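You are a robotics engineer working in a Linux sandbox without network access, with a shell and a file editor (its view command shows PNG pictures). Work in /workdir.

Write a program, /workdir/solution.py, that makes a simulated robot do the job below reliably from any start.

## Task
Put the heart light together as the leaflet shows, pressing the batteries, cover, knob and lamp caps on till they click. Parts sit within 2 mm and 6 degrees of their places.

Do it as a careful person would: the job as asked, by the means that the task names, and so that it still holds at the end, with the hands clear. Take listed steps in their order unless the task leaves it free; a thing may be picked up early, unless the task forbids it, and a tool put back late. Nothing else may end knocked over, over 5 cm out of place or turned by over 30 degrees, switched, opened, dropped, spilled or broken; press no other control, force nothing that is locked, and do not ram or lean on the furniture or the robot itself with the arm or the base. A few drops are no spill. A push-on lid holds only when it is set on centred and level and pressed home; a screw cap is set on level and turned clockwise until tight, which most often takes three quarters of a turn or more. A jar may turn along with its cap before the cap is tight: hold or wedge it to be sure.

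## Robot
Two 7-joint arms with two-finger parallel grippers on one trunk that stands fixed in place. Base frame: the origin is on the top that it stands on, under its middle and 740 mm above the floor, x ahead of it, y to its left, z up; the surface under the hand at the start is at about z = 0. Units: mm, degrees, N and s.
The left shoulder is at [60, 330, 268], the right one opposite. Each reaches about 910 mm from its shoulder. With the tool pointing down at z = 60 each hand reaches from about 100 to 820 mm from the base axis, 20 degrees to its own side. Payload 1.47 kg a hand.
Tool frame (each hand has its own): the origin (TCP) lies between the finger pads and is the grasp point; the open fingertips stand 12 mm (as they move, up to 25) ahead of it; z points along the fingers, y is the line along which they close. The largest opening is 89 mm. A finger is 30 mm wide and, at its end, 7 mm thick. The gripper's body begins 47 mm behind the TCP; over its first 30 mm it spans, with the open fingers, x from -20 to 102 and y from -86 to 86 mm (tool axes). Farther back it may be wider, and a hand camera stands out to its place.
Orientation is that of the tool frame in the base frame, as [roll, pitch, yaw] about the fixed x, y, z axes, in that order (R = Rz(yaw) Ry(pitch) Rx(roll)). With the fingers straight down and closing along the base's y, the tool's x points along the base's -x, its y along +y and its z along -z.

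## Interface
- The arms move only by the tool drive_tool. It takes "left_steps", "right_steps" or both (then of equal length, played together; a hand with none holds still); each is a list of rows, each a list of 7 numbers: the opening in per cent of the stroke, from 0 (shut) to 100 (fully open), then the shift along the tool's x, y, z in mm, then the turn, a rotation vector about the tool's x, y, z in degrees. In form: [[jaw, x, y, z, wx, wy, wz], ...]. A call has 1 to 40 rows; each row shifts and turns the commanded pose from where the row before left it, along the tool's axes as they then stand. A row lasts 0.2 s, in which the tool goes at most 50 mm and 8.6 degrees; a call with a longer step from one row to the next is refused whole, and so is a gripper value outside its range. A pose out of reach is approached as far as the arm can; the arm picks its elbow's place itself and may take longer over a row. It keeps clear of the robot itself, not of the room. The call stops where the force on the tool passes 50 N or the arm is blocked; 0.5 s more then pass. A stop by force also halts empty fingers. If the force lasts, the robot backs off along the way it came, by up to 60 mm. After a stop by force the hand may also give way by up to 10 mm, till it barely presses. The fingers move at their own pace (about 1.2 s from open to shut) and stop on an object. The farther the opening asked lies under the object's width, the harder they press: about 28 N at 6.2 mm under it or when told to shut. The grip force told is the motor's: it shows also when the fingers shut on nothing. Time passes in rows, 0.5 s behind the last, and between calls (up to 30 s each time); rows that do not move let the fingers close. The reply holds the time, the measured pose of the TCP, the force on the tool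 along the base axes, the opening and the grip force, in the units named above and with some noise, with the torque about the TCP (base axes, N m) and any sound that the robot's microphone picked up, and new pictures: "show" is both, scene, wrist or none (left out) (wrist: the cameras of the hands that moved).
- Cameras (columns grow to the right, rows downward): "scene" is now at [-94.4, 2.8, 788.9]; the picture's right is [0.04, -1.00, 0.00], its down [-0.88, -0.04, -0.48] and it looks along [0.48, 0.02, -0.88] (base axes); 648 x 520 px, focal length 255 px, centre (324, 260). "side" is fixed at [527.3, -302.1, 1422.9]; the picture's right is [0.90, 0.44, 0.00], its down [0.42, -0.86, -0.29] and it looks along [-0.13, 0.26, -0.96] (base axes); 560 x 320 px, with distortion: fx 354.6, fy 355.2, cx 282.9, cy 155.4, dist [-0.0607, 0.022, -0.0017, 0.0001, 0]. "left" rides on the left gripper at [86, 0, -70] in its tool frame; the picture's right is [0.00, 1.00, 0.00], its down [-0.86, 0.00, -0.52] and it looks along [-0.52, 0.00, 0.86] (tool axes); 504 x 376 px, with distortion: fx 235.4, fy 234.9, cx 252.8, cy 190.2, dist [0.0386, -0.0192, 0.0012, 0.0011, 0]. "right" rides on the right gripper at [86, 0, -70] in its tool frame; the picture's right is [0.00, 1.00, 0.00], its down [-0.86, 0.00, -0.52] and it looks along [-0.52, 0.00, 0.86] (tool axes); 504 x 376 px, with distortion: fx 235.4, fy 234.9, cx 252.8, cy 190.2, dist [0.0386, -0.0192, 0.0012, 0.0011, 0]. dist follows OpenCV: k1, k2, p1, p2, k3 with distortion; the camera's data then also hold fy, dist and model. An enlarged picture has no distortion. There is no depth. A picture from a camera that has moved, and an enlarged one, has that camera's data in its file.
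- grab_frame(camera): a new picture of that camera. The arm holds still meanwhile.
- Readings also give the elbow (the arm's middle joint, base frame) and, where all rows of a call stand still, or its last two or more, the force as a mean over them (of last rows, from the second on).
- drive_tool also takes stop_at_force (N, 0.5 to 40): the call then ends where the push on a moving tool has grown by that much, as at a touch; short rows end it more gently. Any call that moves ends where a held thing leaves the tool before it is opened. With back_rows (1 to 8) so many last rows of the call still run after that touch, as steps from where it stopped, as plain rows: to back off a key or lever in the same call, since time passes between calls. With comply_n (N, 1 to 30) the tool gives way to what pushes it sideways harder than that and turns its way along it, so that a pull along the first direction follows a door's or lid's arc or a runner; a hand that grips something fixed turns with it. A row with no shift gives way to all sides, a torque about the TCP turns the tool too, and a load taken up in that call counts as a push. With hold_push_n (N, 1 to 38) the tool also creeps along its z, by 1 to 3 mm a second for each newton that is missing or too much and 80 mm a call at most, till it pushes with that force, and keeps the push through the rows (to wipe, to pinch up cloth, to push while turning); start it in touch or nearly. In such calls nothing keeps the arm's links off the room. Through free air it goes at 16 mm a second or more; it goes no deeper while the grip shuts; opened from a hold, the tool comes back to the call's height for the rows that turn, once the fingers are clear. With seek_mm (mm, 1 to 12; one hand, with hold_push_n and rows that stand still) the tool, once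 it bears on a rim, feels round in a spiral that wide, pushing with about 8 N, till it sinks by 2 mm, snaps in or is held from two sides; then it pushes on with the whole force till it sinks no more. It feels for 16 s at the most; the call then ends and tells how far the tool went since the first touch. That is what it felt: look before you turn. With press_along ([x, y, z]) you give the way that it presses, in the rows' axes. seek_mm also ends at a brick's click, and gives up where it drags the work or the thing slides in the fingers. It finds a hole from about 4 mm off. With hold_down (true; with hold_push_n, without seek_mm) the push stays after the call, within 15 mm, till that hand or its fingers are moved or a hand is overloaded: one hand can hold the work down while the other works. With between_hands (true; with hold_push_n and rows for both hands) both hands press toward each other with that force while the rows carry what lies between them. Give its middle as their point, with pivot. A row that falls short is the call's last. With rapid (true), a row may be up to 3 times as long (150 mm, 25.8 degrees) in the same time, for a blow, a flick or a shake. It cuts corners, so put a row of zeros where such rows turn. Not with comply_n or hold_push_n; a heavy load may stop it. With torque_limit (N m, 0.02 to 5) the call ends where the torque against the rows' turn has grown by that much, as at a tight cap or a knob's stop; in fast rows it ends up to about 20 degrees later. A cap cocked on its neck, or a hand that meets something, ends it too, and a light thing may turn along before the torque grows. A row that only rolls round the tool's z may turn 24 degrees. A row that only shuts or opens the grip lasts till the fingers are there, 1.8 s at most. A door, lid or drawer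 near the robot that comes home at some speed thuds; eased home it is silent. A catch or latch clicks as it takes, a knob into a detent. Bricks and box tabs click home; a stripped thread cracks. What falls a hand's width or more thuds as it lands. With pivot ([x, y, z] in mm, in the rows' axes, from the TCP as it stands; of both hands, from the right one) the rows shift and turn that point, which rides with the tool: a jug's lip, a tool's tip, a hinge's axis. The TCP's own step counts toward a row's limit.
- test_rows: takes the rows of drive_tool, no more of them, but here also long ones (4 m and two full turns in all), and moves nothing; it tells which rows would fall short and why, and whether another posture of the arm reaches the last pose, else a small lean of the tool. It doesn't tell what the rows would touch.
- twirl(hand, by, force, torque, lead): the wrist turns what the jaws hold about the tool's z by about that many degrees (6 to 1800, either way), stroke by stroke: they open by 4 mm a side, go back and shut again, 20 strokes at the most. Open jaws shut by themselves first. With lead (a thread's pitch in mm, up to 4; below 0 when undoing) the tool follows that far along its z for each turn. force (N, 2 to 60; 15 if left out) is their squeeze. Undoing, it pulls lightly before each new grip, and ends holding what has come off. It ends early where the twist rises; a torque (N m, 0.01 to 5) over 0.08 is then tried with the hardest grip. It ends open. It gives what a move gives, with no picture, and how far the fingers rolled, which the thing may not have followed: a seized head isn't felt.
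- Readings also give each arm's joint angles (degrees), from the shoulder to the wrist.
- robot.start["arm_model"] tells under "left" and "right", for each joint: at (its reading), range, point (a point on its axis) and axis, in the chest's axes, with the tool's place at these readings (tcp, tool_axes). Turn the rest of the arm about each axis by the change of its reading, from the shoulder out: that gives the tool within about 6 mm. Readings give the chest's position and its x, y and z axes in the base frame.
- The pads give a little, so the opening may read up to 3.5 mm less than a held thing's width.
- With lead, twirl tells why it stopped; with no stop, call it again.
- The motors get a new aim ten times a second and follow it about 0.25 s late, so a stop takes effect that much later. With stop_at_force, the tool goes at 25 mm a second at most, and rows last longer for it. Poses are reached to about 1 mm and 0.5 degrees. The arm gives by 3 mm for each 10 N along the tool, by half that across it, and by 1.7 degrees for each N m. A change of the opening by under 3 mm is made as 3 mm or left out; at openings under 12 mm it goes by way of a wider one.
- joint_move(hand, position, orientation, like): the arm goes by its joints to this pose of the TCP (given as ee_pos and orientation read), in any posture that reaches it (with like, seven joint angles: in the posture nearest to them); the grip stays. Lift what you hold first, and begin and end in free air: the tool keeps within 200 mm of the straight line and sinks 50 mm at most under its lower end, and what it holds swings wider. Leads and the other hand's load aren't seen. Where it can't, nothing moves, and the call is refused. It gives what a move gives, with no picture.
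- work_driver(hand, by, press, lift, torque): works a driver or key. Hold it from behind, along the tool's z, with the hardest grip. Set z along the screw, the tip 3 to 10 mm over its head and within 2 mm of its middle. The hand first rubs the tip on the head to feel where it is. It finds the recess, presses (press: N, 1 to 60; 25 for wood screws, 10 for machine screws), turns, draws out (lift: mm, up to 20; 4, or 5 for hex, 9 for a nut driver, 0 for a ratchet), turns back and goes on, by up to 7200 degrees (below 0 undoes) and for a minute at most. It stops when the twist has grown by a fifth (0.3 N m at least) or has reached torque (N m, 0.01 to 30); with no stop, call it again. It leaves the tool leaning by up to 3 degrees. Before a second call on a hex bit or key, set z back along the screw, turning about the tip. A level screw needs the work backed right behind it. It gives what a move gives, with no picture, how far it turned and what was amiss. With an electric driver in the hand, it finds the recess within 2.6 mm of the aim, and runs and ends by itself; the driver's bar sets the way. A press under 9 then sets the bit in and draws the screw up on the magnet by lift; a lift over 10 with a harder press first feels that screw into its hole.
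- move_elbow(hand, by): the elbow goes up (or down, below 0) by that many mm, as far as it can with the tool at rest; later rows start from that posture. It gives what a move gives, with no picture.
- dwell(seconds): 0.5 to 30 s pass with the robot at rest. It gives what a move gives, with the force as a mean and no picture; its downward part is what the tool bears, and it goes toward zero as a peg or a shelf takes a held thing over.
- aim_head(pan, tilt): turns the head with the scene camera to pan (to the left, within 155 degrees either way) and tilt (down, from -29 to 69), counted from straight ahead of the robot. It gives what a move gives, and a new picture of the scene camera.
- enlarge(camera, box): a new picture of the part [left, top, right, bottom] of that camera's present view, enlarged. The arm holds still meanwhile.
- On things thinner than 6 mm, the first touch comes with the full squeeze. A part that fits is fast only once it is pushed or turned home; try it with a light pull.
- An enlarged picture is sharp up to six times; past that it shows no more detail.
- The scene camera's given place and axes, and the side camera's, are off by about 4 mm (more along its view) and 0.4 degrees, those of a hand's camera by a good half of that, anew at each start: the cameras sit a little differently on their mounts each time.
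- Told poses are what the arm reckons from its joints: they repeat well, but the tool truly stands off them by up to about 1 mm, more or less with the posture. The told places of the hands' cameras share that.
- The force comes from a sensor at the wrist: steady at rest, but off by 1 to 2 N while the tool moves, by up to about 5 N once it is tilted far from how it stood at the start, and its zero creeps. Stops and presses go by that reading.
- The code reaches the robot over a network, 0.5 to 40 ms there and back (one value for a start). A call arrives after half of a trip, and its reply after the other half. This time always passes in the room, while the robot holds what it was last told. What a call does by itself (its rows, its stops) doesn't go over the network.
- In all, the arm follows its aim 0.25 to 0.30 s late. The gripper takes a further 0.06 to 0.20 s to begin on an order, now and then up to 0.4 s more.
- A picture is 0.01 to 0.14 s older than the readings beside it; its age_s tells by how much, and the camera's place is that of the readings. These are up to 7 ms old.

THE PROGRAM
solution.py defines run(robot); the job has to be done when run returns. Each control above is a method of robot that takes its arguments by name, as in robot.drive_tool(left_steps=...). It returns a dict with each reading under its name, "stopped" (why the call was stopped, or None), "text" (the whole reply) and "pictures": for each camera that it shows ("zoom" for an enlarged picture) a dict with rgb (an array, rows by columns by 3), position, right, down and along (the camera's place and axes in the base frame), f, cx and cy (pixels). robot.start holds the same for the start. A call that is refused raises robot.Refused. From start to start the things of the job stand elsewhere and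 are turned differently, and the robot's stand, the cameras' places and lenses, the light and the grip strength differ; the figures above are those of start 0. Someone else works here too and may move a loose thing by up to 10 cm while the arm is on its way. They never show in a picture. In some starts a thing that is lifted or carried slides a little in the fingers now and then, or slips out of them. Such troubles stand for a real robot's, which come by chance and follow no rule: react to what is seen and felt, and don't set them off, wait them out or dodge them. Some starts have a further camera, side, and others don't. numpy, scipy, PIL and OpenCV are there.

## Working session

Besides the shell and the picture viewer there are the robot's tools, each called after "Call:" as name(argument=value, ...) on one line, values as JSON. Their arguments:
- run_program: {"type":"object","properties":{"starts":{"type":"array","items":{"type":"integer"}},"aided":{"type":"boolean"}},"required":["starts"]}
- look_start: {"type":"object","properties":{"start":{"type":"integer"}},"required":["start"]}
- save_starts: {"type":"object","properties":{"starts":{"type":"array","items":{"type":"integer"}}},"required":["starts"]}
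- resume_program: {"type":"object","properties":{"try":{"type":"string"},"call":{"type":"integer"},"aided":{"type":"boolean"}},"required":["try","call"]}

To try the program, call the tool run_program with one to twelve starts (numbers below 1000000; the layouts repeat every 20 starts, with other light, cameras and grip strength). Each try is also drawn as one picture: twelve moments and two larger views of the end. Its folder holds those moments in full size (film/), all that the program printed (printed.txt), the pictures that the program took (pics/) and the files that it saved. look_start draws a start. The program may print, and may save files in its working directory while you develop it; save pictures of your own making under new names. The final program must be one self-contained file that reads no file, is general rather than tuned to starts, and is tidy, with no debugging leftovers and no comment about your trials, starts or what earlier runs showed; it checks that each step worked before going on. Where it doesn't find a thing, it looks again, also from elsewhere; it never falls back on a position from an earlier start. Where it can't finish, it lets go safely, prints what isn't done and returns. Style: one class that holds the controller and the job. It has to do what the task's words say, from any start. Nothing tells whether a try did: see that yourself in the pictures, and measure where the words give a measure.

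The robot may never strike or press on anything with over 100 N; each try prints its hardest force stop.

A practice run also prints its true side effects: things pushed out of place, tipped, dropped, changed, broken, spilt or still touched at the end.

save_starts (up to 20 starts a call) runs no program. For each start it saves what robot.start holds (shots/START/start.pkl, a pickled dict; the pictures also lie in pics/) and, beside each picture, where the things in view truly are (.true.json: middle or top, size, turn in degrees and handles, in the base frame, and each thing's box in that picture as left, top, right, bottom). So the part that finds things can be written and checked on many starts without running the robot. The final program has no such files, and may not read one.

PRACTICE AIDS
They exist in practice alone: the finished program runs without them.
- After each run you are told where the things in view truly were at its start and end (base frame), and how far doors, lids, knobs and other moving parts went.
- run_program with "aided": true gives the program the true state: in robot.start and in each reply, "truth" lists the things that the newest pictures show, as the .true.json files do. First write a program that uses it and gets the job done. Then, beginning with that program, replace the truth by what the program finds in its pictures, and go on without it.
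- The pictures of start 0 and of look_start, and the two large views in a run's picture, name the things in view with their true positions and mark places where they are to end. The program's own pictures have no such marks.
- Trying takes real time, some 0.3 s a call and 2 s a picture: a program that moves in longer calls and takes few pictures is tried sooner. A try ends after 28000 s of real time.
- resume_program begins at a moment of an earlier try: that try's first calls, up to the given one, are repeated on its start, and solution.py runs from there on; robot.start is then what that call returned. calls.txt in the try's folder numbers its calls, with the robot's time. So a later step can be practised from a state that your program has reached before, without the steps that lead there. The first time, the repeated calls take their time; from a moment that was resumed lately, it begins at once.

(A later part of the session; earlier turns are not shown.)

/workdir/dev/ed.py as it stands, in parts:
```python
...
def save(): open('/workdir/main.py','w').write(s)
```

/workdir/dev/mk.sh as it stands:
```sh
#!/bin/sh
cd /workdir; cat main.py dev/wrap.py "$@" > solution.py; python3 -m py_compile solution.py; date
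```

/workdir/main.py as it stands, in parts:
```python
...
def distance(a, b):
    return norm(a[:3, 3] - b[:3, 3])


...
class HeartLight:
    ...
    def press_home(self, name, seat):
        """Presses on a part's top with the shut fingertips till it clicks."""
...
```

```bash
cd /workdir && sed -n 520,1000p main.py
```

```text
    score = np.where(peak, fall * (1 - 0.5 * (offsets / span) ** 2), 0)
    rows, best = np.arange(len(points)), np.clip(score.argmax(1), 1, 35)
    before, top, after = (fall[rows, best + k] for k in (-1, 0, 1))
    fraction = np.clip(0.5 * (after - before) / np.maximum(2 * top - before - after, 1e-6), -1, 1)
    edge = spots + (offsets[rows, best] + step * fraction)[:, None] * normals
    planes = unit(np.cross(sight(view, edge), sight(view, edge + along)))
    return dict(points=points, planes=planes, levels=planes @ view.pose[:3, 3],
                trust=np.clip((score[rows, best] - 0.7) / 2, 0, 1), noise=np.hypot(0.13, 0.35 / scale))


def misses(edges, pose):
    return (carry(pose, edges.points) * edges.planes).sum(1) - edges.levels


def fit(views, outlines, guess, slack, reaches=(4, 2, 1, 0.6), axes=np.eye(3)):
    """Moves a thing from guess till its outlines lie on the pictures' edges.

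    slack is how far it may be expected to shift along, and turn about, the given axes.
    The result's score is the share of the outline that found its edge.
    """
    pose, edges = guess, None
    pull = np.kron(np.eye(2), axes.T) / np.asarray(slack, float)[:, None]
    for reach in reaches:
        found = [match_edges(view, pose, outline, reach) for view in views for outline in outlines]
        found = [match for match in found if match]
        if not found:
            return Record(pose=guess, score=0.0, edges=None)
        edges = Record(**{key: np.concatenate([match[key] for match in found]) for key in found[0]})
        for leniency in (0.6, 0.4, 0.25, 0.15):
            miss = misses(edges, pose)
            spread = np.maximum(leniency * reach, 1.5 * edges.noise)
            weight = edges.trust / np.sqrt(1 + (miss / spread) ** 4) / (2 * spread)
            slopes = np.c_[edges.planes, np.radians(np.cross(edges.points @ pose[:3, :3].T, edges.planes))]
            away = np.r_[pose[:3, 3] - guess[:3, 3], turn_of(pose[:3, :3] @ guess[:3, :3].T)]
            move = np.linalg.lstsq(np.vstack([slopes * weight[:, None], pull]),
                                   -np.r_[miss * weight, pull @ away], rcond=None)[0]
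            pose = frame(pose[:3, 3] + move[:3], turn(move[3:]) @ pose[:3, :3])
    score = np.mean(edges.trust / (1 + (misses(edges, pose) / (2 * edges.noise)) ** 4))
    return Record(pose=pose, score=float(score) * min(1, len(edges.trust) / 20), edges=edges)


def best_of(fits, enough=2.0):
    best = Record(pose=None, score=0.0, edges=None)
    for result in fits:
        if result.score > best.score:
            best = result
        if best.score >= enough:
            break
    return best


def fit_part(name, guess, views):
    """The pose of a loose part that lies near guess, whichever way up."""
    outlines, step = [KINDS[name].outline], min(0.2 * KINDS[name].radius, 8)
    centred = max((frame(step * shift) @ guess for shift in lattice(range(-3, 4), range(-3, 4), (0,))),
                  key=lambda pose: colour_share(name, pose, views[-1]) - 0.05 * distance(pose, guess) / step)
    rough = fit(views, outlines, centred, (6, 6, 3, 2, 2, 8), (7, 4, 2)).pose
    levels = sorted(LEVELS, key=lambda level: abs(level - lowest(name, guess)))
    guesses = [frame(seen_at_height(views[0], rough[:3, 3], level - lowest(name, way)), way[:3, :3])
               for level in levels for way in ways_to_lie(name, rough)] + [rough, centred]
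    reaches = (8, 4, 2, 1, 0.6) if name == 'cover' else (4, 2, 1, 0.6)
    found = best_of((fit(views, outlines, pose, (4, 4, 3, 10, 10, 10), reaches) for pose in guesses), 0.9)
    if found.score and len(views) > 1:
        rolled_on = fit(views[-1:], outlines, found.pose, (4, 4, 0.3, 5, 5, 10))
        found = rolled_on if rolled_on.score > found.score + 0.15 else found
    if found.score and KINDS[name].form == 'round' and tilt(found.pose) < 6:
        upright = fit(views, outlines, frame(found.pose[:3, 3]), (2, 2, 2, 0.01, 0.01, 0.01), (1, 0.6))
        found.pose = frame(upright.pose[:3, 3])
    if found.score and name == 'cover' and abs(found.pose[2, 2]) > 0.6:
        upright, upturned = sorted((found.pose, found.pose @ frame(-UP, turn([180, 0, 0]))), key=tilt)
        handle = fit(views, [feature('pink', KINDS[name].bodies[1:])], upright, (1, 1, 0.3, 0.1, 0.1, 0.1), (1.5, 1))
        found.pose = upright if handle.score > 0.1 else upturned
    return found


def colour_share(name, pose, view):
    """How much of the place where a part is taken to be shows its colour; up to half of it may be hidden."""
    points = np.vstack([scaled(body, factor) for body in bodies_of(name, pose) for factor in (0.4, 0.6, 0.8)])
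    seen = visible(view, points)
    coloured = colour_masks(colours_at(view, pixels(view, points)[None]))[mask_name(KINDS[name].colour)][0]
    return np.mean(seen & coloured) / max(seen.mean(), 0.5)


def grounded(name, pose):
    """A part that seems to reach a little way into the table, a mat or the board, set on top of it."""
    foot = lowest(name, pose)
    sunk = [level - foot for level in (0, MAT_TOP, BOARD_TOP) if 0 < level - foot < (2.5 if level else 9)]
    return raised(pose, sum(sunk))


# ---------------------------------------------------------------- the table as a map of 1 mm cells

MAP_CORNER, MAP_SHAPE = np.array([-100, -850]), (850, 1700)

# Each small part's patch in a top view: colour, part, radius of its core, least and greatest width and length.
PATCHES = [('red', 'red cap', 6, (14, 28), (16, 30)), ('yellow', 'yellow cap', 6, (14, 28), (16, 30)),
           ('grey', None, 6, (14, 28), (16, 32)), ('orange', 'battery', 3, (6, 16), (30, 54)),
           ('pink', 'cover', 12, (24, 75), (45, 80))]


def map_cells(points):
    cells = np.clip(np.rint(np.asarray(points)[..., :2] - MAP_CORNER), 0, np.array(MAP_SHAPE) - 1).astype(int)
    return cells[..., 0], cells[..., 1]


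def draw(image, corner, bodies, value):
    """Fills convex bodies, seen from above, into a map that begins at corner."""
    for body in bodies:
        corners = np.int32(np.rint(16 * (body[:, :2] - corner)))[:, ::-1].copy()
        cv2.fillConvexPoly(image, cv2.convexHull(corners), float(value), shift=4)
    return image


def pile_up(ground, bodies):
    """A map of the ground's height with these bodies on it."""
    tops = np.zeros(MAP_SHAPE, np.float32)
    for body in sorted(bodies, key=lambda body: body[:, 2].max()):
        draw(tops, MAP_CORNER, [body], body[:, 2].max())
    return np.maximum(ground, tops)


def top_view(view, height):
    """The picture redrawn on the map's cells, as if all that it shows lay at that height."""
    rows, columns = view.rgb.shape[:2]
    rim = view.pose[:3, 3] + sight(view, lattice((0, columns), (0, rows), (0,))[:, :2])
    xs, ys = map_cells(seen_at_height(view, rim, height))
    window = np.s_[xs.min():xs.max() + 1, ys.min():ys.max() + 1]
    places = np.moveaxis(np.mgrid[window], 0, -1) + MAP_CORNER
    points = np.dstack([places, np.full(places.shape[:2], height)])
    spots = np.float32(np.clip(pixels(view, points), -9, 2000))
    clear = np.zeros((rows, columns), np.uint8)
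    clear[3:-3, 3:-3] = 1
    draw(clear, (0, 0), [pixels(view, body)[:, ::-1] for body in view.screens], 0)
    seen = cv2.remap(cv2.erode(clear, disc(2)), spots, None, cv2.INTER_NEAREST) > 0
    seen &= unit(view.pose[:3, 3] - points)[..., 2] > 0.5
    rgb = cv2.GaussianBlur(colours_at(view, spots), (0, 0), 0.7)
    masks = {name: mask & seen for name, mask in colour_masks(rgb).items()}
    return Record(view=view, height=height, window=window, corner=places[0, 0], seen=seen, rgb=rgb, masks=masks)


def search_shape(top, colour, inside, outside, angles, count):
    """The poses at which that colour best fills the bodies inside and leaves the bodies outside free."""
    small = cv2.resize(np.pad(np.float32(top.masks[colour] - 0.5 * top.seen), 300),
                       None, fx=1 / 3, fy=1 / 3, interpolation=cv2.INTER_AREA)
    half = int(norm(np.vstack(outside)[:, :2], axis=1).max() / 3) + 1
    found = []
    for angle in angles:
        pattern = np.zeros((2 * half + 1, 2 * half + 1), np.float32)
        for bodies, value in ((outside, -1), (inside, 1)):
            draw(pattern, (-half, -half), [carry(spin(angle), body) / 3 for body in bodies], value)
        _, score, _, at = cv2.minMaxLoc(cv2.matchTemplate(small, pattern, cv2.TM_CCORR))
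        place = top.corner + 3 * (np.array(at[::-1]) + half) + 1 - 300
        found.append((score, frame((*place, top.height)) @ spin(angle)))
    peaks = [entry for k, entry in enumerate(found) if entry[0] >= max(found[k - 1][0], found[(k + 1) % len(found)][0])]
    return [pose for _, pose in sorted(peaks, key=lambda entry: -entry[0])[:count]]


def hidden_by(top, bodies, margin):
    """The cells of a top view that show these bodies."""
    shadows = [seen_at_height(top.view, body, top.height) for body in bodies]
    return cv2.dilate(draw(np.zeros(top.seen.shape, np.uint8), top.corner, shadows, 1), disc(margin)) > 0


def spot_leaflet(view):
    """The middle of the leaflet's foot: a pale strip with the table before and beside it."""
    strip = [lattice((0, 12), (-205, 205), (0,))]
    table = [lattice((-14, 0), (-270, 270), (0,))] + [lattice((0, 40), (s * 235, s * 280), (0,)) for s in (1, -1)]
    return search_shape(top_view(view, 0), 'grey', strip, table, range(-30, 31, 2), 1)[0]


def spot_heart(view, name, heights):
    kind = KINDS[name]
    rim, colour = [scaled(body, 1.7) for body in kind.bodies], mask_name(kind.colour)
    guesses = (guess for height in heights
               for guess in search_shape(top_view(view, height), colour, kind.bodies, rim, range(0, 360, 10), 3))
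    return best_of((fit([view], [kind.outline], guess, (9, 9, 4, 3, 3, 9), (9, 6, 4, 2, 1)) for guess in guesses), 0.6)


def spot_small_parts(top):
    """Patches of a small part's colour and size that lie on the table, a mat, a heart or the board."""
    ground = top.masks['table'] | top.masks['mat'] | top.masks['navy']
    for colour, name, core, widths, lengths in PATCHES:
        for cells in blobs(opened(closed(top.masks[colour], 2), core), 100):
            middle, sides, angle = cv2.minAreaRect(np.float32(cells))
            place = np.r_[top.corner + middle, top.height]
            slant = 1 / unit(top.view.pose[:3, 3] - place)[2]
            if not (widths[0] < min(sides) < widths[1] * slant and lengths[0] < max(sides) < lengths[1] * slant):
                continue
            rim = cv2.ellipse2Poly(np.int32(middle), np.int32(np.array(sides) * 0.6 + 7), int(angle), 0, 360, 6)
            rim = tuple(np.clip(rim, 0, np.array(ground.shape) - 1).T)
            surrounded = (ground | top.supports)[rim].mean()
            if surrounded < 0.3:
                continue
            red, _, blue = top.rgb[tuple(cells.T)].mean(0)
            pale = ground[rim].any() and red > 1.05 * np.median(top.rgb[rim][ground[rim], 1])
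            doubt = 0.4 * (surrounded < 0.85) + 0.5 * (colour == 'grey' and red > 1.03 * blue)
            yield Record(name=name or ('white cap' if pale else 'knob'), doubt=doubt,
                         pose=frame(place) @ spin(angle + 90 * (sides[1] > sides[0])))


def nub_ahead(views, pose):
    """Above zero if a battery's metal nub is seen at its +x end or missed at the other; else below zero."""
    votes = 0.0
    for view, end in product(views, (1, -1)):
        facing = unit(view.pose[:3, 3] - carry(pose, (22 * end, 0, 0))) @ pose[:3, 0] * end
        nub = carry(pose, lattice((22 * end,), np.linspace(-1.8, 1.8, 9), np.linspace(-1.8, 1.8, 9)))
        if facing > 0.2 and visible(view, nub).all():
            red, _, blue = colours_at(view, pixels(view, nub)[None])[0].T
            votes += end * facing * (min(np.mean(blue > 0.62 * red), 0.3) - 0.15)
    return votes


def reconcile(views, sightings):
    """How a hand camera sits off its told place, and where the board is, so that its sightings of the board agree."""
    def corrected(change):
        board = on_table(sightings[0].pose) @ frame((*change[6:8], 0)) @ spin(change[8])
        return frame(change[:3], turn(change[3:6])), board

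    def faults(change):
        trim, board = corrected(change)
        off = [misses(seen.edges, view.pose @ inv(view.pose @ trim) @ board) * seen.edges.trust / seen.edges.noise
               / (1 + (misses(seen.edges, seen.pose) / (2 * seen.edges.noise)) ** 4)
               for view, seen in zip(views, sightings)]
        return np.concatenate(off + [3 * change / (3, 3, 3, 0.3, 0.3, 0.3, 30, 30, 10)])

    solution = least_squares(faults, np.zeros(9))
    trim, board = corrected(solution.x)
    return Record(trim=trim, board=board, agreed=np.std(solution.fun) < 1.8 and norm(trim[:3, 3]) < 12)


# ---------------------------------------------------------------- the controller and the job

class HeartLight:
    """Works with one hand at a time while the other is parked. A move that goes wrong raises RuntimeError."""

    def __init__(self, robot):
        self.robot = robot
        self.reading = robot.start
        self.hand = 'left'
        self.aims = {hand: self.tool(hand) for hand in SIDES}
        self.openings = dict.fromkeys(SIDES, FULL_OPENING)
        self.cameras = {name: self.camera_data(name) for name in ('scene', *SIDES)}
        self.ground = np.full(MAP_SHAPE, MAT_TOP, np.float32)
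        self.board = self.leaflet = self.held = None
        self.walls, self.loose, self.fitted, self.false_leads, self.tried_grasps = [], [], [], [], []
        self.strays = set()  # the kinds of which a part may have fallen on the board
        self.clicked = False

    # ------------------------------------------------------------ the job

    def assemble(self):
        try:
            self.survey()
            for name, seat in STEPS:
                self.do_step(name, seat)
            print('The heart light is put together.')
        except (RuntimeError, self.robot.Refused) as trouble:
            print(f'Stopped: {trouble}. Not fitted:', ', '.join(name for name, _ in STEPS[len(self.fitted):]))
        for last_move in (self.let_go, self.park):
            try:
                last_move()
            except (RuntimeError, self.robot.Refused) as trouble:
                print(f'The hand is not cleared away: {trouble}.')

    def do_step(self, name, seat):
        self.tried_grasps, troubled = [], False
        for _ in range(40):
            try:
                if troubled:
                    self.let_go()
                    self.look_round(name)
                if self.mount(self.find(name, seat), seat):
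                    self.fitted.append((name, seat))
                    return
                troubled = False
            except (RuntimeError, self.robot.Refused) as trouble:
                print(f'{name}: {trouble}; looking again.')
                troubled = True
        raise RuntimeError(f'the {name} could not be fitted')

    def survey(self):
        for hand in SIDES:
            self.hand = hand
            self.unfold()
        view = self.look('scene', lattice((50, 600), (-600, 600), (0,)))
        self.leaflet = spot_leaflet(view)
        self.find_board_from_head()
        across = frame((self.leaflet[0, 3], self.board[1, 3], 0))
        self.walls = [carry(across, lattice((170, 600), (-999, 999), (300,)))]
        self.walls += [carry(across, lattice((-999, 600), (700 * side, 999 * side), (300,))) for side in (1, -1)]
        self.walls += [carry(self.leaflet, lattice((z / 1.9 - 15, 170), (-225, 225), (z,))) for z in range(10, 290, 10)]
        self.scan_table()
        for hand in ('right', 'left'):
            self.use(hand)
            self.calibrate()

    def find(self, name, seat):
        """The likeliest loose part of that kind; if none is known, looks from one place after another."""
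        target = self.board @ frame(seat)
        for _ in self.search(name):
            parts = [part for part in self.loose if part.name == name and self.doubt(part) < 1.5]
            if parts:
                return min(parts, key=lambda part: (self.doubt(part), distance(part.pose, target)))
        self.false_leads = []
        self.strays.add(name)
        raise RuntimeError('it is nowhere to be seen')

    def doubt(self, part):
        failures = [lead for lead in self.false_leads if lead.name == part.name and distance(lead.pose, part.pose) < 20]
        return part.doubt + len(failures)

    def search(self, name):
        """Yields at once, and then after each new look."""
        yield
        for hand in sorted(SIDES, key=lambda other: other != self.hand):
            self.use(hand)
            places = [lookout(hand, *place, 210) for place in ((0, 310), (50, 320), (10, 480), (-50, 310))]
            for tool in places + self.board_lookouts():
                if self.try_travel([self.above_all(tool)]):
                    self.take_stock(self.look(hand), name)
                    yield
        self.park()
        self.scan_table()
        yield

    def mount(self, part, seat):
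        """Tells whether the part is now on its seat; if not, it lies ready to be taken another way."""
        if not self.pick(part, seat):
            self.false_leads.append(part)
            return distance(part.pose, self.board @ frame(seat)) < 2
        if self.set_in(seat):
            return True
        self.set_aside()
        return False

    def pick(self, part, seat):
        """Measures a part from two sides and takes it; tells whether it came up with a light pull."""
        views = [self.first_look(part, seat)]
        while True:
            self.measure_part(part, views)
            grasp = self.choose_grasp(part, seat, leeway=4 if len(views) == 1 else 0)
            ready = backed(grasp.tool, 40)
            self.openings[self.hand] = grasp.opening
            if len(views) > 1 and distance(ready, self.aim) < 12 and twist(ready, self.aim) < 20:
                break
            self.travel(ready)
            if len(views) > 3:
                break
            views.append(self.look_at(part.name, part.pose))
        self.tried_grasps.append(grasp)
        if self.feel([backed(grasp.tool, 26)], 6, 5):
            self.feel([grasp.tool], 5, 2.5)
        if distance(self.tool(), grasp.tool) > 3:
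            raise RuntimeError('the fingers met something on their way down')
        self.grip(grasp.width - 3.5 if KINDS[part.name].form == 'heart' else 0)
        if abs(self.reading[self.hand + '_gripper_width'] - grasp.width) > 2:
            self.grip(grasp.opening)
            raise RuntimeError('the fingers did not close on it')
        self.held = as_held(part, self.tool(), grasp.width)
        self.forget(part)
        self.loose = [other for other in self.loose if not self.over_board(other.pose)]
        if not self.feel([raised(self.aim, 10)], 6, 3):
            self.release()
            return False
        self.rise()
        return True

    def first_look(self, part, seat):
        """Takes stock round a part, from beside the way that the hand will come, and returns a close view of it."""
        grasp = self.choose_grasp(part, seat, leeway=35)
        self.openings[self.hand] = grasp.opening
        over = backed(grasp.tool, 130 if KINDS[part.name].form == 'heart' else 75)
        tools = sorted((over @ spin(angle) for angle in (55, -55)), key=lambda tool: posture(self.hand, tool).strain)
        tools += [over @ frame(shift) for shift in ((0, 65, 0), (0, -65, 0), (45, 0, 0), (0, 0, 0), (0, 0, 35))]
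        if not self.try_travel(map(self.above_all, tools)):
            self.false_leads.append(part)
            raise RuntimeError('the hand cannot get over it')
        self.take_stock(self.look(self.hand), part.name)
        for other in self.loose:
            if other.name == part.name and 4 < distance(other.pose, part.pose) < 1.4 * KINDS[part.name].radius:
                part.pose = other.pose
        self.forget(part)
        self.loose.append(part)
        return self.look_at(part.name, part.pose)

    def set_in(self, seat):
        """Fits the held part and checks it; returns False if it first has to be taken another way."""
        name, kind = self.held.name, KINDS[self.held.name]
        for nudge in ((0, 0), (0, 0), (1, 0), (-1, 0), (0, 1), (0, -1)):
            goal = self.line_up(seat)
            if goal is None:
                return False
            goal, self.clicked = goal @ frame((*nudge, 0)), False
            if self.feel([raised(goal, kind.entry + 4)], 5, 5):
                self.feel([raised(goal, kind.release - 6)], 9, 1)
            if self.tool()[2, 3] - goal[2, 3] < kind.caught:
                break
            self.rise()
        else:
            return False
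        part = self.release()
        if kind.form == 'heart':
            self.bed_heart(part, seat)
        elif not self.clicked:
            self.press_home(name, seat)
        self.forget(part)
        return True

    def line_up(self, seat):
        """Measures the board and the held part right above the seat; returns the hand's pose for it, if any."""
        for arrived in (False, True, True, True, True):
            goals = (self.seat_poses(self.hand, self.held, seat, self.heights())
                     or self.seat_poses(self.hand, self.held, seat, self.heights(bare=True) - 2))
            near = [goal for goal in goals if norm(goal[:2, 3] - self.aim[:2, 3]) < 8 and twist(goal, self.aim) < 9]
            if arrived and near:
                return near[0]
            if not any(self.try_travel([self.above_all(goal)], [goal]) for goal in goals[:8]):
                return None
            self.measure_board()
            self.measure_held()
        return None

    def press_home(self, name, seat):
        """Presses on a part's top with the shut fingertips till it clicks."""
        kind = KINDS[name]
        goal = frame(carry(self.board, seat) + (kind.top + fingertip(0)) * UP, pointing_down(bearing(self.aim[:3, 0])))
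        self.move([raised(goal, kind.caught + 3)], 10)
        self.grip(0)
        for _ in range(2):
            at_rest = self.force()
            if not self.feel([raised(goal, -5)], 3, 1):
                self.bear_down(at_rest)
            self.move([raised(goal, 12)], 10)
            if self.clicked:
                return
        raise RuntimeError('it did not click')

    def bear_down(self, at_rest):
        """From a touch, pushes harder and harder till there is a click, and eases off again.

        The arm flexes outward under the load, which would cock the part; it is led so that the push stays straight.
        """
        start = self.aim
        inward = unit((SHOULDERS[self.hand] - start[:3, 3]) * (1, 1, 0))
        for _ in range(10):
            force, tool = self.force() - at_rest, self.tool()
            if self.clicked or norm(force) > 42 or distance(tool, start) > 9:
                break
            depth = min(0.3 * (46 - norm(force)), 7)
            place = self.aim[:3, 3] + depth * (0.55 * inward - UP) + 0.4 * force * (1, 1, 0)
            if not self.lean(frame(place, (start @ inv(tool) @ self.aim)[:3, :3])):
                return
        self.lean(start)

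    def bed_heart(self, part, seat):
        """Checks that a heart lies flat round the lamps, and presses it down where it doesn't."""
        spots = [(side * x, y, 0) for x, y in ((17.9, -57.8), (83, 27), (62.5, 68.7)) for side in (1, -1)]
        for allowance in (1.5, 2.2, 2.8, 3.2, 3.2):
            self.travel(raised(self.aim, 150 - self.aim[2, 3]))
            self.measure_part(part, [self.measure_board()])
            faults = carry(part.pose, spots) - carry(self.board @ frame(seat), spots)
            if norm(faults[:, :2], axis=1).max() > 4:
                break
            if faults[:, 2].max() < allowance:
                return
            goal = raised(frame(carry(self.board @ frame(seat), spots[faults[:, 2].argmax()])), fingertip(0))
            goal[:3, :3] = pointing_down(bearing(goal[:3, 3] - SHOULDERS[self.hand]) - 90 * SIDES[self.hand])
            self.openings[self.hand] = 0
            self.travel(self.above_all(goal))
            self.feel([raised(goal, -5)], 10, 2)
        raise RuntimeError('it does not lie flat round the lamps')

    def set_aside(self):
        """Stands the held part on free ground, as upright as the hand can get it."""
        self.measure_held()
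        load = np.vstack(bodies_of(self.held.name, self.held.grip))
        right_here = raised(self.aim, -clearance(self.heights(), self.aim, load))
        goals = (goal for goal in self.resting_poses()[:40] if self.try_travel([self.above_all(goal)], [goal]))
        goal = next(goals, right_here)
        if self.feel([raised(goal, 6)], 5, 5):
            self.feel([raised(goal, -3)], 3, 1)
```

```bash
cd /workdir && sed -n 1000,1461p main.py
```

```text
            self.feel([raised(goal, -3)], 3, 1)
        self.release()

    def release(self):
        part = Record(name=self.held.name, pose=settled(self.held.name, self.tool() @ self.held.grip), doubt=-0.7)
        self.loose.append(part)
        opening, self.held = self.held.width + 8, None
        self.grip(opening)
        self.drive([backed(self.aim, 20)], 7)
        return part

    def let_go(self):
        """Puts down whatever is still held, and lifts the hand clear."""
        self.rise()
        if self.held:
            self.set_aside()

    def look_round(self, name):
        self.try_travel([raised(self.aim, height - self.aim[2, 3]) for height in (190, 140)])
        if self.over_board(self.aim, margin=40):
            self.strays.add(name)
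            self.take_stock(self.measure_board(), name)
        else:
            self.take_stock(self.look(self.hand), name)

    # ------------------------------------------------------------ planning

    def rank_grasps(self, part):
        """A heap of a part's grasps by their cost, each with the next check due; those tried before cost more."""
        queue = []
        for (centred, grasps), hand in product(grasps_of(part), SIDES):
            stance = posture(hand, backed(centred, 20))
            cost = stance.strain + 2 * (hand != self.hand) + 0.02 * twist(centred, self.aims[hand])
            for tried in self.tried_grasps:
                if tried.hand == hand and distance(tried.centred, centred) < 6:
                    cost += 12 * likeness(tried.centred, centred) ** 0.3 + 8 * (tilt(inv(tried.centred) @ centred) < 5)
            for grasp in grasps if stance.possible else ():
                heapq.heappush(queue, (cost + grasp.cost, len(queue), hand, grasp, 'room'))
        return queue

    def choose_grasp(self, part, seat, leeway):
        """The cheapest grasp that is clear, within leeway, and in reach; that hand is put to work.

        A grasp that can't take the part straight to its seat costs more, as the part has to be taken again.
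        """
        roomy, bare = self.heights(part), self.heights(part, bare=True)
        queue, refusals = self.rank_grasps(part), 0
        while queue and refusals < 50:
            cost, number, hand, grasp, check = heapq.heappop(queue)
            if check == 'room':
                cost += tightness(roomy, bare, raised(grasp.tool, leeway), hand_points(grasp.opening, grasp.width))
                if cost < np.inf:
                    heapq.heappush(queue, (cost, number, hand, grasp, 'seat' if grasp.direct else 'reach'))
            elif check == 'seat':
                goals = self.seat_poses(hand, as_held(part, grasp.tool, grasp.width), seat, roomy)
                cost += min(posture(hand, goals[0]).strain, 30) if goals else 50
                heapq.heappush(queue, (cost, number, hand, grasp, 'reach'))
            else:
                self.use(hand)
                ready = backed(grasp.tool, 40)
                if self.can_follow(self.route(ready), [grasp.tool, raised(grasp.tool, 10), raised(ready, 10)]):
                    return Record(**vars(grasp), hand=hand)
                refusals += 1
                queue = sorted((cost + (arm == hand) * (3 + 60 * likeness(grasp.tool, rival.tool)), k, arm, rival, due)
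                               for cost, k, arm, rival, due in queue)
        self.false_leads.append(part)
        raise RuntimeError('neither hand can get at it')

    def seat_poses(self, hand, load, seat, heights):
        """The poses of the hand that put its load on the seat, the easiest first."""
        kind, skin = KINDS[load.name], hand_points(load.width, load.width + 10)
        target = self.board @ frame(seat)
        angles = (0, 180) if kind.form == 'cover' else (0,)
        if kind.form == 'round':
            as_now = bearing(self.aims[hand][:3, 0]) - bearing((target @ inv(load.grip))[:3, 0])
            angles = as_now + np.arange(0, 360, 20)
        goals = [target @ spin(angle) @ inv(load.grip) for angle in angles]
        stances = [(posture(hand, goal), goal) for goal in goals
                   if tilt(goal) > 165 and clearance(heights, raised(goal, kind.release), skin) > 0]
        return [goal for stance, goal in sorted(stances, key=lambda pair: pair[0].strain) if stance.possible]

    def resting_poses(self):
        """The poses of the hand that put its load down where both hands reach, the best first."""
        kind, heights = KINDS[self.held.name], self.heights()
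        uneven = cv2.morphologyEx(heights, cv2.MORPH_GRADIENT, disc(1)) > 0
        room = distance_transform_edt(~uneven & (heights <= MAT_TOP))
        spots = lattice(range(170, 520, 10), range(-300, 301, 10), (0,))
        spots[:, 2] = heights[map_cells(spots)]
        stretch = np.max([abs(norm((spots - shoulder)[:, :2], axis=1) - 450) for shoulder in SHOULDERS.values()], 0)
        merit = np.minimum(room[map_cells(spots)], 130 if kind.form == 'heart' else 60) - 2 * spots[:, 2]
        merit -= 0.3 * np.maximum(stretch - 120, 0) + 0.02 * norm(spots - self.aim[:3, 3], axis=1)
        merit -= sum(15 * (norm(spots - tried.centred[:3, 3], axis=1) < 60) for tried in self.tried_grasps)
        spot = spots[merit.argmax()]
        load, skin = np.vstack(bodies_of(self.held.name, self.held.grip)), hand_points(self.held.width + 8)
        choices = []
        for heading, pitch in product(range(0, 360, 20), range(-50, 36, 5)):
            goal = frame(axes=pointing_down(heading, pitch))
            goal[:3, 3] = spot - carry(goal, self.held.grip[:3, 3])
            goal = raised(goal, -clearance(heights, goal, load))
            drop = max(1 - clearance(heights, goal, skin), 0)
            stance, part = posture(self.hand, goal), goal @ self.held.grip
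            fault = tilt(part) if tilt(part) < 32 else 60 + abs(tilt(part) - 90) + strain_to_right(part)
            if stance.possible and drop < 10:
                choices.append((fault + 3 * drop + stance.strain, raised(goal, drop)))
        return [goal for _, goal in sorted(choices, key=lambda choice: choice[0])]

    def board_bodies(self):
        fitted = [body for name, seat in self.fitted for body in bodies_of(name, frame(seat))]
        return [carry(self.board, body) for body in [SLAB] + BULBS + HOLDER + SHAFT + fitted]

    def supports(self):
        """The bodies on which a small part may have come to lie."""
        hearts = [part for part in self.loose if KINDS[part.name].form == 'heart']
        return self.board_bodies() + [body for heart in hearts for body in bodies_of(heart.name, heart.pose)]

    def heights(self, without=None, bare=False):
        """A map of how high everything stands, with a small margin round it; if bare, no margin and no cloths."""
        bodies = self.board_bodies() + self.walls + PLINTHS
        bodies += [body for part in self.loose if part is not without for body in bodies_of(part.name, part.pose)]
        if bare:
            return pile_up(self.ground * (self.ground < CLOTH_TOP), bodies)
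        return cv2.dilate(pile_up(self.ground, bodies), disc(2))

    def lifts(self, tools):
        """How far each pose must be raised for the hand and its load to pass well over everything."""
        heights = cv2.dilate(np.maximum(self.heights(), 36), np.ones((37, 37), np.uint8))
        load = bodies_of(self.held.name, self.held.grip) if self.held else []
        points = np.vstack([hand_points(self.held.width if self.held else self.openings[self.hand])] + load)
        return [max(10 - clearance(heights, tool, points), 0) for tool in tools]

    def above_all(self, tool):
        return raised(tool, self.lifts([tool])[0])

    def route(self, goal):
        """Poses that lead to goal over the table's things, round the robot's columns and not past the wrist's stop."""
        pivot = self.held.grip[:3, 3] if self.held else np.zeros(3)
        start, end = (np.r_[carry(tool, pivot), stance.lean, stance.heading]
                      for tool in (self.aim, goal) for stance in [posture(self.hand, tool)])
        count = int(max(norm((end - start)[:3]) / (24 if self.held else 32), norm((end - start)[3:]) / 7.5)) + 2
        tools = [frame(state[:3], turn(state[3:6]) @ pointing_down(state[6])) @ frame(-pivot)
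                 for state in np.linspace(start, end, count)]
        for column in COLUMNS:
            back, room = (247, 280) if np.allclose(column, SHOULDERS[self.hand][:2]) else (0, 200)
            away = np.array([backed(tool, back)[:2, 3] - column for tool in tools])
            gaps = norm(away, axis=1)
            shortfalls = np.maximum(np.linspace(min(gaps[0], room), min(gaps[-1], room), count) - gaps, 0)
            tools = [frame((*push, 0)) @ tool for tool, push in zip(tools, unit(away) * shortfalls[:, None])]
        return [raised(tool, lift) for tool, lift in zip(tools, maximum_filter1d(self.lifts(tools), 3))] + [goal]

    # ------------------------------------------------------------ seeing

    def camera_data(self, name):
        picture = self.robot.start['pictures'].get(name) or self.robot.grab_frame(camera=name)['pictures'][name]
        pose = frame(picture['position'], axes_from(unit(np.array(picture['along'])), 1e3 * np.array(picture['right'])))
        return Record(mount=inv(self.tool(name)) @ pose if name in SIDES else pose, f=picture['f'],
                      centre=np.array([picture['cx'], picture['cy']]), size=np.array(picture['rgb'].shape[1::-1]))

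    def look(self, name, points=None):
        """An undistorted view from that camera, enlarged on the points if there are any."""
        camera = self.cameras[name]
        pose = self.tool(name) @ camera.mount if name in SIDES else camera.mount
        middle = half = camera.size / 2
        if points is not None:
            spots = pixels(Record(pose=pose, f=camera.f, centre=camera.centre), points)
            half = half * np.clip(max(np.ptp(spots, axis=0) / camera.size), 1 / 6, 1)
            middle = np.clip((spots.min(0) + spots.max(0)) / 2, half, camera.size - half)
        box = [round(edge) for edge in np.r_[middle - half, middle + half]]
        picture = self.robot.enlarge(camera=name, box=box)['pictures']['zoom']
        return Record(camera=name, rgb=np.float32(picture['rgb']), pose=pose, f=picture['f'],
                      centre=np.array([picture['cx'], picture['cy']]) - 0.5, screens=self.screens(name))

    def look_at(self, name, pose):
        return self.look(self.hand, pose[:3, 3] + (KINDS[name].radius + 10) * unit(lattice(*[(-1, 0, 1)] * 3)))

    def screens(self, camera):
        """The bodies that block a camera's view: the leaflet, and a hand's own fingers."""
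        if camera == 'scene':
            return [] if self.leaflet is None else [carry(self.leaflet, LEAFLET)]
        return [carry(self.tool(camera), body) for body in finger_bodies(self.reading[camera + '_gripper_width'])]

    def scan_table(self):
        for side in (1, -1):
            view = self.look('scene', lattice((50, 560), (-60 * side, 620 * side), (0,)))
            self.take_stock(view, 'red heart', 'silver heart')

    def take_stock(self, view, *wanted):
        """Enters what a wide view shows into the map and the list of loose parts; hearts only if they are wanted."""
        for name in wanted:
            if KINDS[name].form == 'heart' and name not in dict(self.fitted):
                found = spot_heart(view, name, (19,) if view.camera == 'scene' else (19, 8, 40))
                if found.score > 0.45 and colour_share(name, found.pose, view) > 0.5:
                    self.loose = [part for part in self.loose if part.name != name]
                    self.loose.append(Record(name=name, pose=found.pose, doubt=-0.7))
        top = top_view(view, MAT_TOP)
        self.mask_known_things(top)
        self.map_ground(top)
        found = list(self.small_parts_in(top, self.strays.intersection(wanted)))
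        in_view = np.zeros(MAP_SHAPE, np.uint8)
        in_view[top.window] = top.seen
        in_view = cv2.erode(in_view, disc(20))

        def outdated(part):
            replaced = any(distance(part.pose, new.pose) < 18 and (new.name == part.name or part.doubt >= 0)
                           for new in found)
            return replaced or (part.doubt >= 0 and in_view[map_cells(part.pose[:3, 3])])

        self.loose = found + [part for part in self.loose if not outdated(part)]

    def small_parts_in(self, top, strays):
        """The small parts in a top view, set on what lies under them; on the board only those kinds count."""
        floor = pile_up(np.minimum(self.ground, MAT_TOP), self.supports())
        for part in spot_small_parts(top):
            if part.name == 'knob' and 'knob' in dict(self.fitted):
                part.name, part.doubt = 'white cap', part.doubt + 0.3
            places = seen_at_height(top.view, part.pose[:3, 3], LEVELS[:, None] + KINDS[part.name].foot)
            x, y, _ = part.pose[:3, 3] = places[np.argmax(floor[map_cells(places)] >= LEVELS)]
            in_work_area = x < self.leaflet[0, 3] + 100 and abs(y - self.board[1, 3]) < 680
            if in_work_area and (part.name in strays or not self.over_board(part.pose)):
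                yield part

    def over_board(self, pose, margin=0):
        return np.all(abs((inv(self.board) @ pose)[:2, 3]) < SLAB.max(0)[:2] + margin)

    def mask_known_things(self, top):
        """Takes the leaflet, the robot, the hearts and the board's fittings out of a top view's colours."""
        blind = [carry(self.leaflet, LEAFLET * (1, 1, 0.4))] + [lathe([(66, 0), (52, 90)], at) for at in COLUMNS]
        blind += [lathe([(40, 0), (40, 50)], shoulder - (75, 0, 0)) for shoulder in SHOULDERS.values()]
        top.seen &= ~hidden_by(top, blind + (self.board_bodies() if top.view.camera == 'scene' else []), 3)
        top.supports = hidden_by(top, self.supports(), 0)
        covered_up = 'red heart' if 'silver heart' in dict(self.fitted) else None
        known = [(name, self.board @ frame(seat)) for name, seat in self.fitted if name != covered_up]
        known += [(part.name, part.pose) for part in self.loose if KINDS[part.name].form == 'heart']
        for colour in top.masks:
            bodies = [body for name, pose in known if mask_name(KINDS[name].colour) == colour
                      for body in bodies_of(name, pose)]
            if colour == 'grey':
                bodies += [carry(self.board, body) for body in BULBS + HOLDER + SHAFT]
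            top.masks[colour] &= top.seen & ~hidden_by(top, bodies, 2)

    def map_ground(self, top):
        """Notes where the bare table, the mats and the cloths are; small gaps take the nearest height."""
        masks = top.masks
        cloth = opened(closed(masks['red'] | masks['orange'] | masks['yellow'], 4), 24)
        mat = opened(masks['mat'] | masks['navy'], 4)
        heights = np.where(cloth, CLOTH_TOP, MAT_TOP * mat)
        gaps, nearest = distance_transform_edt(~(cloth | mat | opened(masks['table'], 2)), return_indices=True)
        self.ground[top.window] = np.where(top.seen & (gaps < 30), heights[tuple(nearest)], self.ground[top.window])

    def forget(self, part):
        kind = KINDS[part.name]
        reach = kind.radius if kind.form == 'cover' else 10
        self.loose = [other for other in self.loose
                      if KINDS[other.name].form != kind.form or distance(other.pose, part.pose) > reach]

    def board_outlines(self):
        names = dict(self.fitted)
        white = (HOLDER if 'cover' not in names else []) + (SHAFT if 'knob' not in names else [])
        white += BULBS if 'red heart' not in names else []
        outlines = [feature('navy', [SLAB])] + ([feature('white', white)] if white else [])
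        return outlines + [feature(KINDS[name].colour, bodies_of(name, frame(seat)))
                           for name, seat in self.fitted if name in ('cover', 'knob', 'yellow cap')]

    def find_board(self, view, slack=(9, 9, 0.1, 0.05, 0.05, 9)):
        """The board's best fit to a view, of those that have more than its rim in the picture."""
        poses = search_shape(top_view(view, BOARD_TOP), 'navy', [SLAB], [SLAB * 1.12], range(0, 180, 5), 2)
        guesses = [on_table(pose) @ spin(angle) for pose in poses for angle in range(0, 360, 90)]
        guesses += [] if self.board is None else [self.board]
        fits = (fit([view], self.board_outlines(), guess, slack, (12, 8, 5, 3, 2, 1)) for guess in guesses)
        return best_of(found for found in fits if visible(view, carry(found.pose, scaled(SLAB, 0.4))).any())

    def find_board_from_head(self):
        found = self.find_board(self.look('scene', lattice((50, 620), (-450, 400), (0,))))
        if found.score < 0.25:
            raise RuntimeError('the lamp board is not to be seen')
        self.board = on_table(found.pose)

    def measure_board(self):
        """Measures the board anew, from the head if it seems to have been moved; returns the hand camera's view."""
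        view = self.look(self.hand)
        load = bodies_of(self.held.name, self.tool() @ self.held.grip) if self.held else []
        screened = Record(**{**vars(view), 'screens': view.screens + load})
        found = fit([screened], self.board_outlines(), self.board, (4, 4, 0.05, 0.02, 0.02, 2))
        if found.score < 0.65:
            found = best_of([found, self.find_board(screened)])
        if found.score > 0.45 and distance(found.pose, self.board) < 35 and twist(found.pose, self.board) < 10:
            self.board = on_table(found.pose)
        else:
            self.park()
            self.find_board_from_head()
        return view

    def board_lookouts(self):
        middle = self.board[:3, 3] + 150 * UP
        headings = bearing(middle - SHOULDERS[self.hand]) + SIDES[self.hand] * np.array([100, -15, -130])
        return [frame(middle, pointing_down(heading)) @ frame((25, 0, 0)) for heading in headings]

    def calibrate(self):
        """Finds how the camera truly sits on the working hand, from views of the board from three sides."""
        for needed in (3, 3, 2):
            views = [self.look(self.hand) for tool in self.board_lookouts() if self.try_travel([self.above_all(tool)])]
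            sightings = [self.find_board(view, (9, 9, 6, 1, 1, 9)) for view in views]
            if len(views) >= needed and min(seen.score for seen in sightings) > 0.65:
                result = reconcile(views, sightings)
                if result.agreed:
                    self.cameras[self.hand].mount = self.cameras[self.hand].mount @ result.trim
                    self.board = result.board
                    return
            self.park()
            self.find_board_from_head()
        raise RuntimeError('the lamp board cannot be measured')

    def measure_part(self, part, views):
        """Sets a loose part's pose from close views, having made sure that it is that part."""
        found = fit_part(part.name, part.pose, views)
        witnesses = views if found.score > 0.75 else views[-1:] if found.score > 0.4 else []
        genuine = any(found.score + colour_share(part.name, found.pose, view) > 1.28 for view in witnesses)
        if genuine and part.name == 'knob' and found.score < 0.85:
            genuine = fit_part('white cap', found.pose, views[:1]).score < found.score + 0.1
        if not genuine or any(distance(found.pose, self.board @ frame(seat)) < 4
                              for name, seat in self.fitted if name == part.name):
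            self.false_leads.append(part)
            self.forget(part)
            raise RuntimeError('it is not where it was seen')
        backward = part.name == 'battery' and nub_ahead(views, found.pose) < 0
        part.pose = settled(part.name, grounded(part.name, found.pose) @ spin(180 * backward))
        return found

    def measure_held(self):
        """Checks how the held part lies in the fingers; it can only have slid along the pads."""
        kind, tool = KINDS[self.held.name], self.tool()
        expected = tool @ self.held.grip
        views = [self.look_at(self.held.name, expected)]
        found = fit(views, [kind.outline], expected, (0.4, 1, 0.2, 0.5, 0.5, 1.5), (2, 1, 0.6), tool[:3, :3])
        slid = best_of(fit(views, [kind.outline], tool @ frame(shift) @ self.held.grip, (5, 1, 5, 1.5, 10, 1.5),
                           (6, 4, 2, 1, 0.6), tool[:3, :3]) for shift in ((0, 0, 0), (5, 0, 0), (-5, 0, 0), (0, 0, 5)))
        if slid.score > found.score + 0.08:
            found = slid
        if found.score > 0.3:
            flip = kind.form == 'battery' and nub_ahead(views, found.pose) < 0
            self.held.grip = inv(tool) @ settled(self.held.name, found.pose @ spin(180 * flip), -tool[:3, 2])
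        return found

    # ------------------------------------------------------------ moving

    @property
    def aim(self):
        """The pose that the working hand was last told."""
        return self.aims[self.hand]

    def tool(self, hand=None):
        hand = hand or self.hand
        axes = Rotation.from_euler('xyz', self.reading[hand + '_orientation'], degrees=True).as_matrix()
        return frame(self.reading[hand + '_ee_pos'], axes)

    def force(self):
        return np.array(self.reading[self.hand + '_ft_force'])

    def rows(self, poses):
        jaw = min(100 * self.openings[self.hand] / FULL_OPENING, 100)
        steps = [inv(before) @ after for before, after in zip([self.aim] + poses, poses)]
        return {self.hand + '_steps': [np.r_[jaw, step[:3, 3], turn_of(step)].tolist() for step in steps]}

    def can_follow(self, route, onward=()):
        poses = route[:-1:len(route) // 34 + 1] + route[-1:] + list(onward)
        return 'fall short' not in self.robot.test_rows(**self.rows(poses))['text']

    def play(self, poses, **options):
        """Sends one row for each pose; tells whether nothing stopped the hand."""
        self.reading = self.robot.drive_tool(**self.rows(poses), **options)
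        self.aims[self.hand] = self.tool() if self.reading['stopped'] else poses[-1]
        self.clicked |= any(sound in str(self.reading.get('heard')) for sound in ('snap', 'click'))
        return not self.reading['stopped']

    def drive(self, goals, pace, **options):
        """Drives the working hand through these poses by pace a row; tells whether nothing stopped it."""
        poses = []
        for start, goal in zip([self.aim] + goals, goals):
            count = int(max(distance(start, goal) / pace, twist(start, goal) / min(8.4, pace))) + 1
            poses += [between(start, goal, (k + 1) / count) for k in range(count)]
        for first in range(0, len(poses), 40):
            free = self.play(poses[first:first + 40], **options)
            self.track_aim()
            self.check_load()
            if not free:
                return False
        return True

    def track_aim(self):
        """The robot doesn't tell what its rows add up to: that is estimated from where the hand comes to rest."""
        tool = self.tool()
        lost = distance(tool, self.aim) > 1.3 or twist(tool, self.aim) > 0.9
        self.aims[self.hand] = tool if lost else between(self.aim, tool, 0.3)

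    def check_load(self):
        """Fingers that have got to the opening asked hold nothing."""
        if self.held and self.reading[self.hand + '_gripper_width'] < self.openings[self.hand] + 1.5:
            self.held = None
            raise RuntimeError('it slipped out of the fingers')

    def move(self, goals, pace=40):
        if not self.drive(goals, pace) or distance(self.aim, goals[-1]) > 12:
            raise RuntimeError('the arm was stopped on its way')

    def feel(self, goals, force, pace):
        """Moves till the push on the hand has grown by force; tells whether the way was free."""
        return self.drive(goals, pace, stop_at_force=force)

    def lean(self, goal):
        """Changes the aim while the hand bears on something, so that the arm flexes by the difference."""
        return self.play([between(self.aim, goal, share) for share in (0.25, 0.5, 0.75, 1, 1, 1)])

    def grip(self, opening):
        self.openings[self.hand] = opening
        self.play([self.aim] * 3)

    def rise(self):
        """Draws the hand back along its fingers till it is above everything."""
        self.drive([backed(self.aim, self.lifts([self.aim])[0] / max(-self.aim[2, 2], 0.8))], 12)

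    def travel(self, goal):
        self.move(self.route(goal) + [goal])
        self.raise_elbow()

    def raise_elbow(self):
        """The elbow sags sideways over long moves; this keeps it up and off the room."""
        shoulder = SHOULDERS[self.hand]
        sideways = unit(np.cross(UP, backed(self.aim, 247)[:3, 3] - shoulder))
        if abs((self.reading[self.hand + '_elbow'] - shoulder) @ sideways) > 130:
            self.reading = self.robot.move_elbow(hand=self.hand, by=300)

    def try_travel(self, goals, onward=()):
        """Travels to the first of these poses that the arm can reach and go onward from; tells if there was one."""
        for goal in goals:
            if posture(self.hand, goal).possible and self.can_follow(self.route(goal), onward):
                self.travel(goal)
                return True
        return False

    def unfold(self):
        """Lifts the hand away from the leaflet and parks it with the elbow up and the wrist straight."""
        high = self.aim.copy()
        high[0, 3], high[2, 3] = np.clip(high[0, 3], 300, 400), 370
        self.drive([high], 40)
        goal = lookout(self.hand, *PARKING)
        self.reading = self.robot.joint_move(hand=self.hand, position=goal[:3, 3].tolist(),
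                                             orientation=[180, 0, float(bearing(goal[:3, 0]))],
                                             like=[-PARKING[0], -15, 0, 115, 0, 80, 0])
        self.aims[self.hand] = self.tool()

    def park(self):
        goal = lookout(self.hand, *PARKING)
        if distance(self.aim, goal) > 20 and not self.try_travel([goal]):
            self.unfold()

    def use(self, hand):
        if hand != self.hand:
            self.park()
            self.hand = hand


def run(robot):
    HeartLight(robot).assemble()
```

```bash
cd /workdir && cp main.py dev/main_024.py && cat > e_tmp.py <<'EOF'
from dev.ed import *
rep("""        elif not self.clicked:
            self.press_home(name, seat)""", """        else:
            self.press_home(name, seat)""")
rep('''"""Presses on a part's top with the shut fingertips till it clicks."""''',
    '''"""Presses firmly on a part's top with the shut fingertips; by then it must have clicked."""''')
rep('''"""From a touch, pushes harder and harder till there is a click, and eases off again.
''', '''"""From a touch, pushes firmly, and harder and harder till there has been a click; then eases off again.
''')
rep("""            if self.clicked or norm(force) > 42 or distance(tool, start) > 9:""",
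    """            if norm(force) > (16 if self.clicked else 42) or distance(tool, start) > 9:""")
save()
EOF
python3 e_tmp.py && sh dev/mk.sh && awk 'length>120' main.py; cat dev/final.py
```

```text
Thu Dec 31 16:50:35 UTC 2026
"""dev/final.py RUN: last known truth per thing vs. its seat"""
import sys,glob,numpy as np
sys.path.insert(0,'/workdir/dev');sys.path.insert(0,'/workdir')
from replay import *
from main import *
for d in sorted(glob.glob('/workdir/runs/%03d_*'%int(sys.argv[1]))):
    st,calls=pickle.load(open(d+'/calls.pkl','rb'))
    last={};B=None
    for k,(n,a,r) in enumerate(calls):
        if isinstance(r,str): continue
        for t in r.get('truth') or []:
            if t['name']=='lamp board': B=frame((*t['centre'][:2],0))@spin(t['yaw'])
        for t in r.get('truth') or []:
            if B is None or t['name']=='lamp board': continue
            p=carry(inv(B),t['centre'])
            for j,(name,seat) in enumerate(STEPS):
                if name.split()[0] in t['name'] and t['name'].endswith(name.split()[-1]) and norm(p[:2]-seat[:2])<5: last[j]=(k,t,p)
    print(d[-7:],' '.join('%d:%s/%s'%(j,'-'.join('%d'%z for z in last[j][1]['foot_top_z']),last[j][1]['tilt']) if j in last else '%d:?'%j for j in range(16)))
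```

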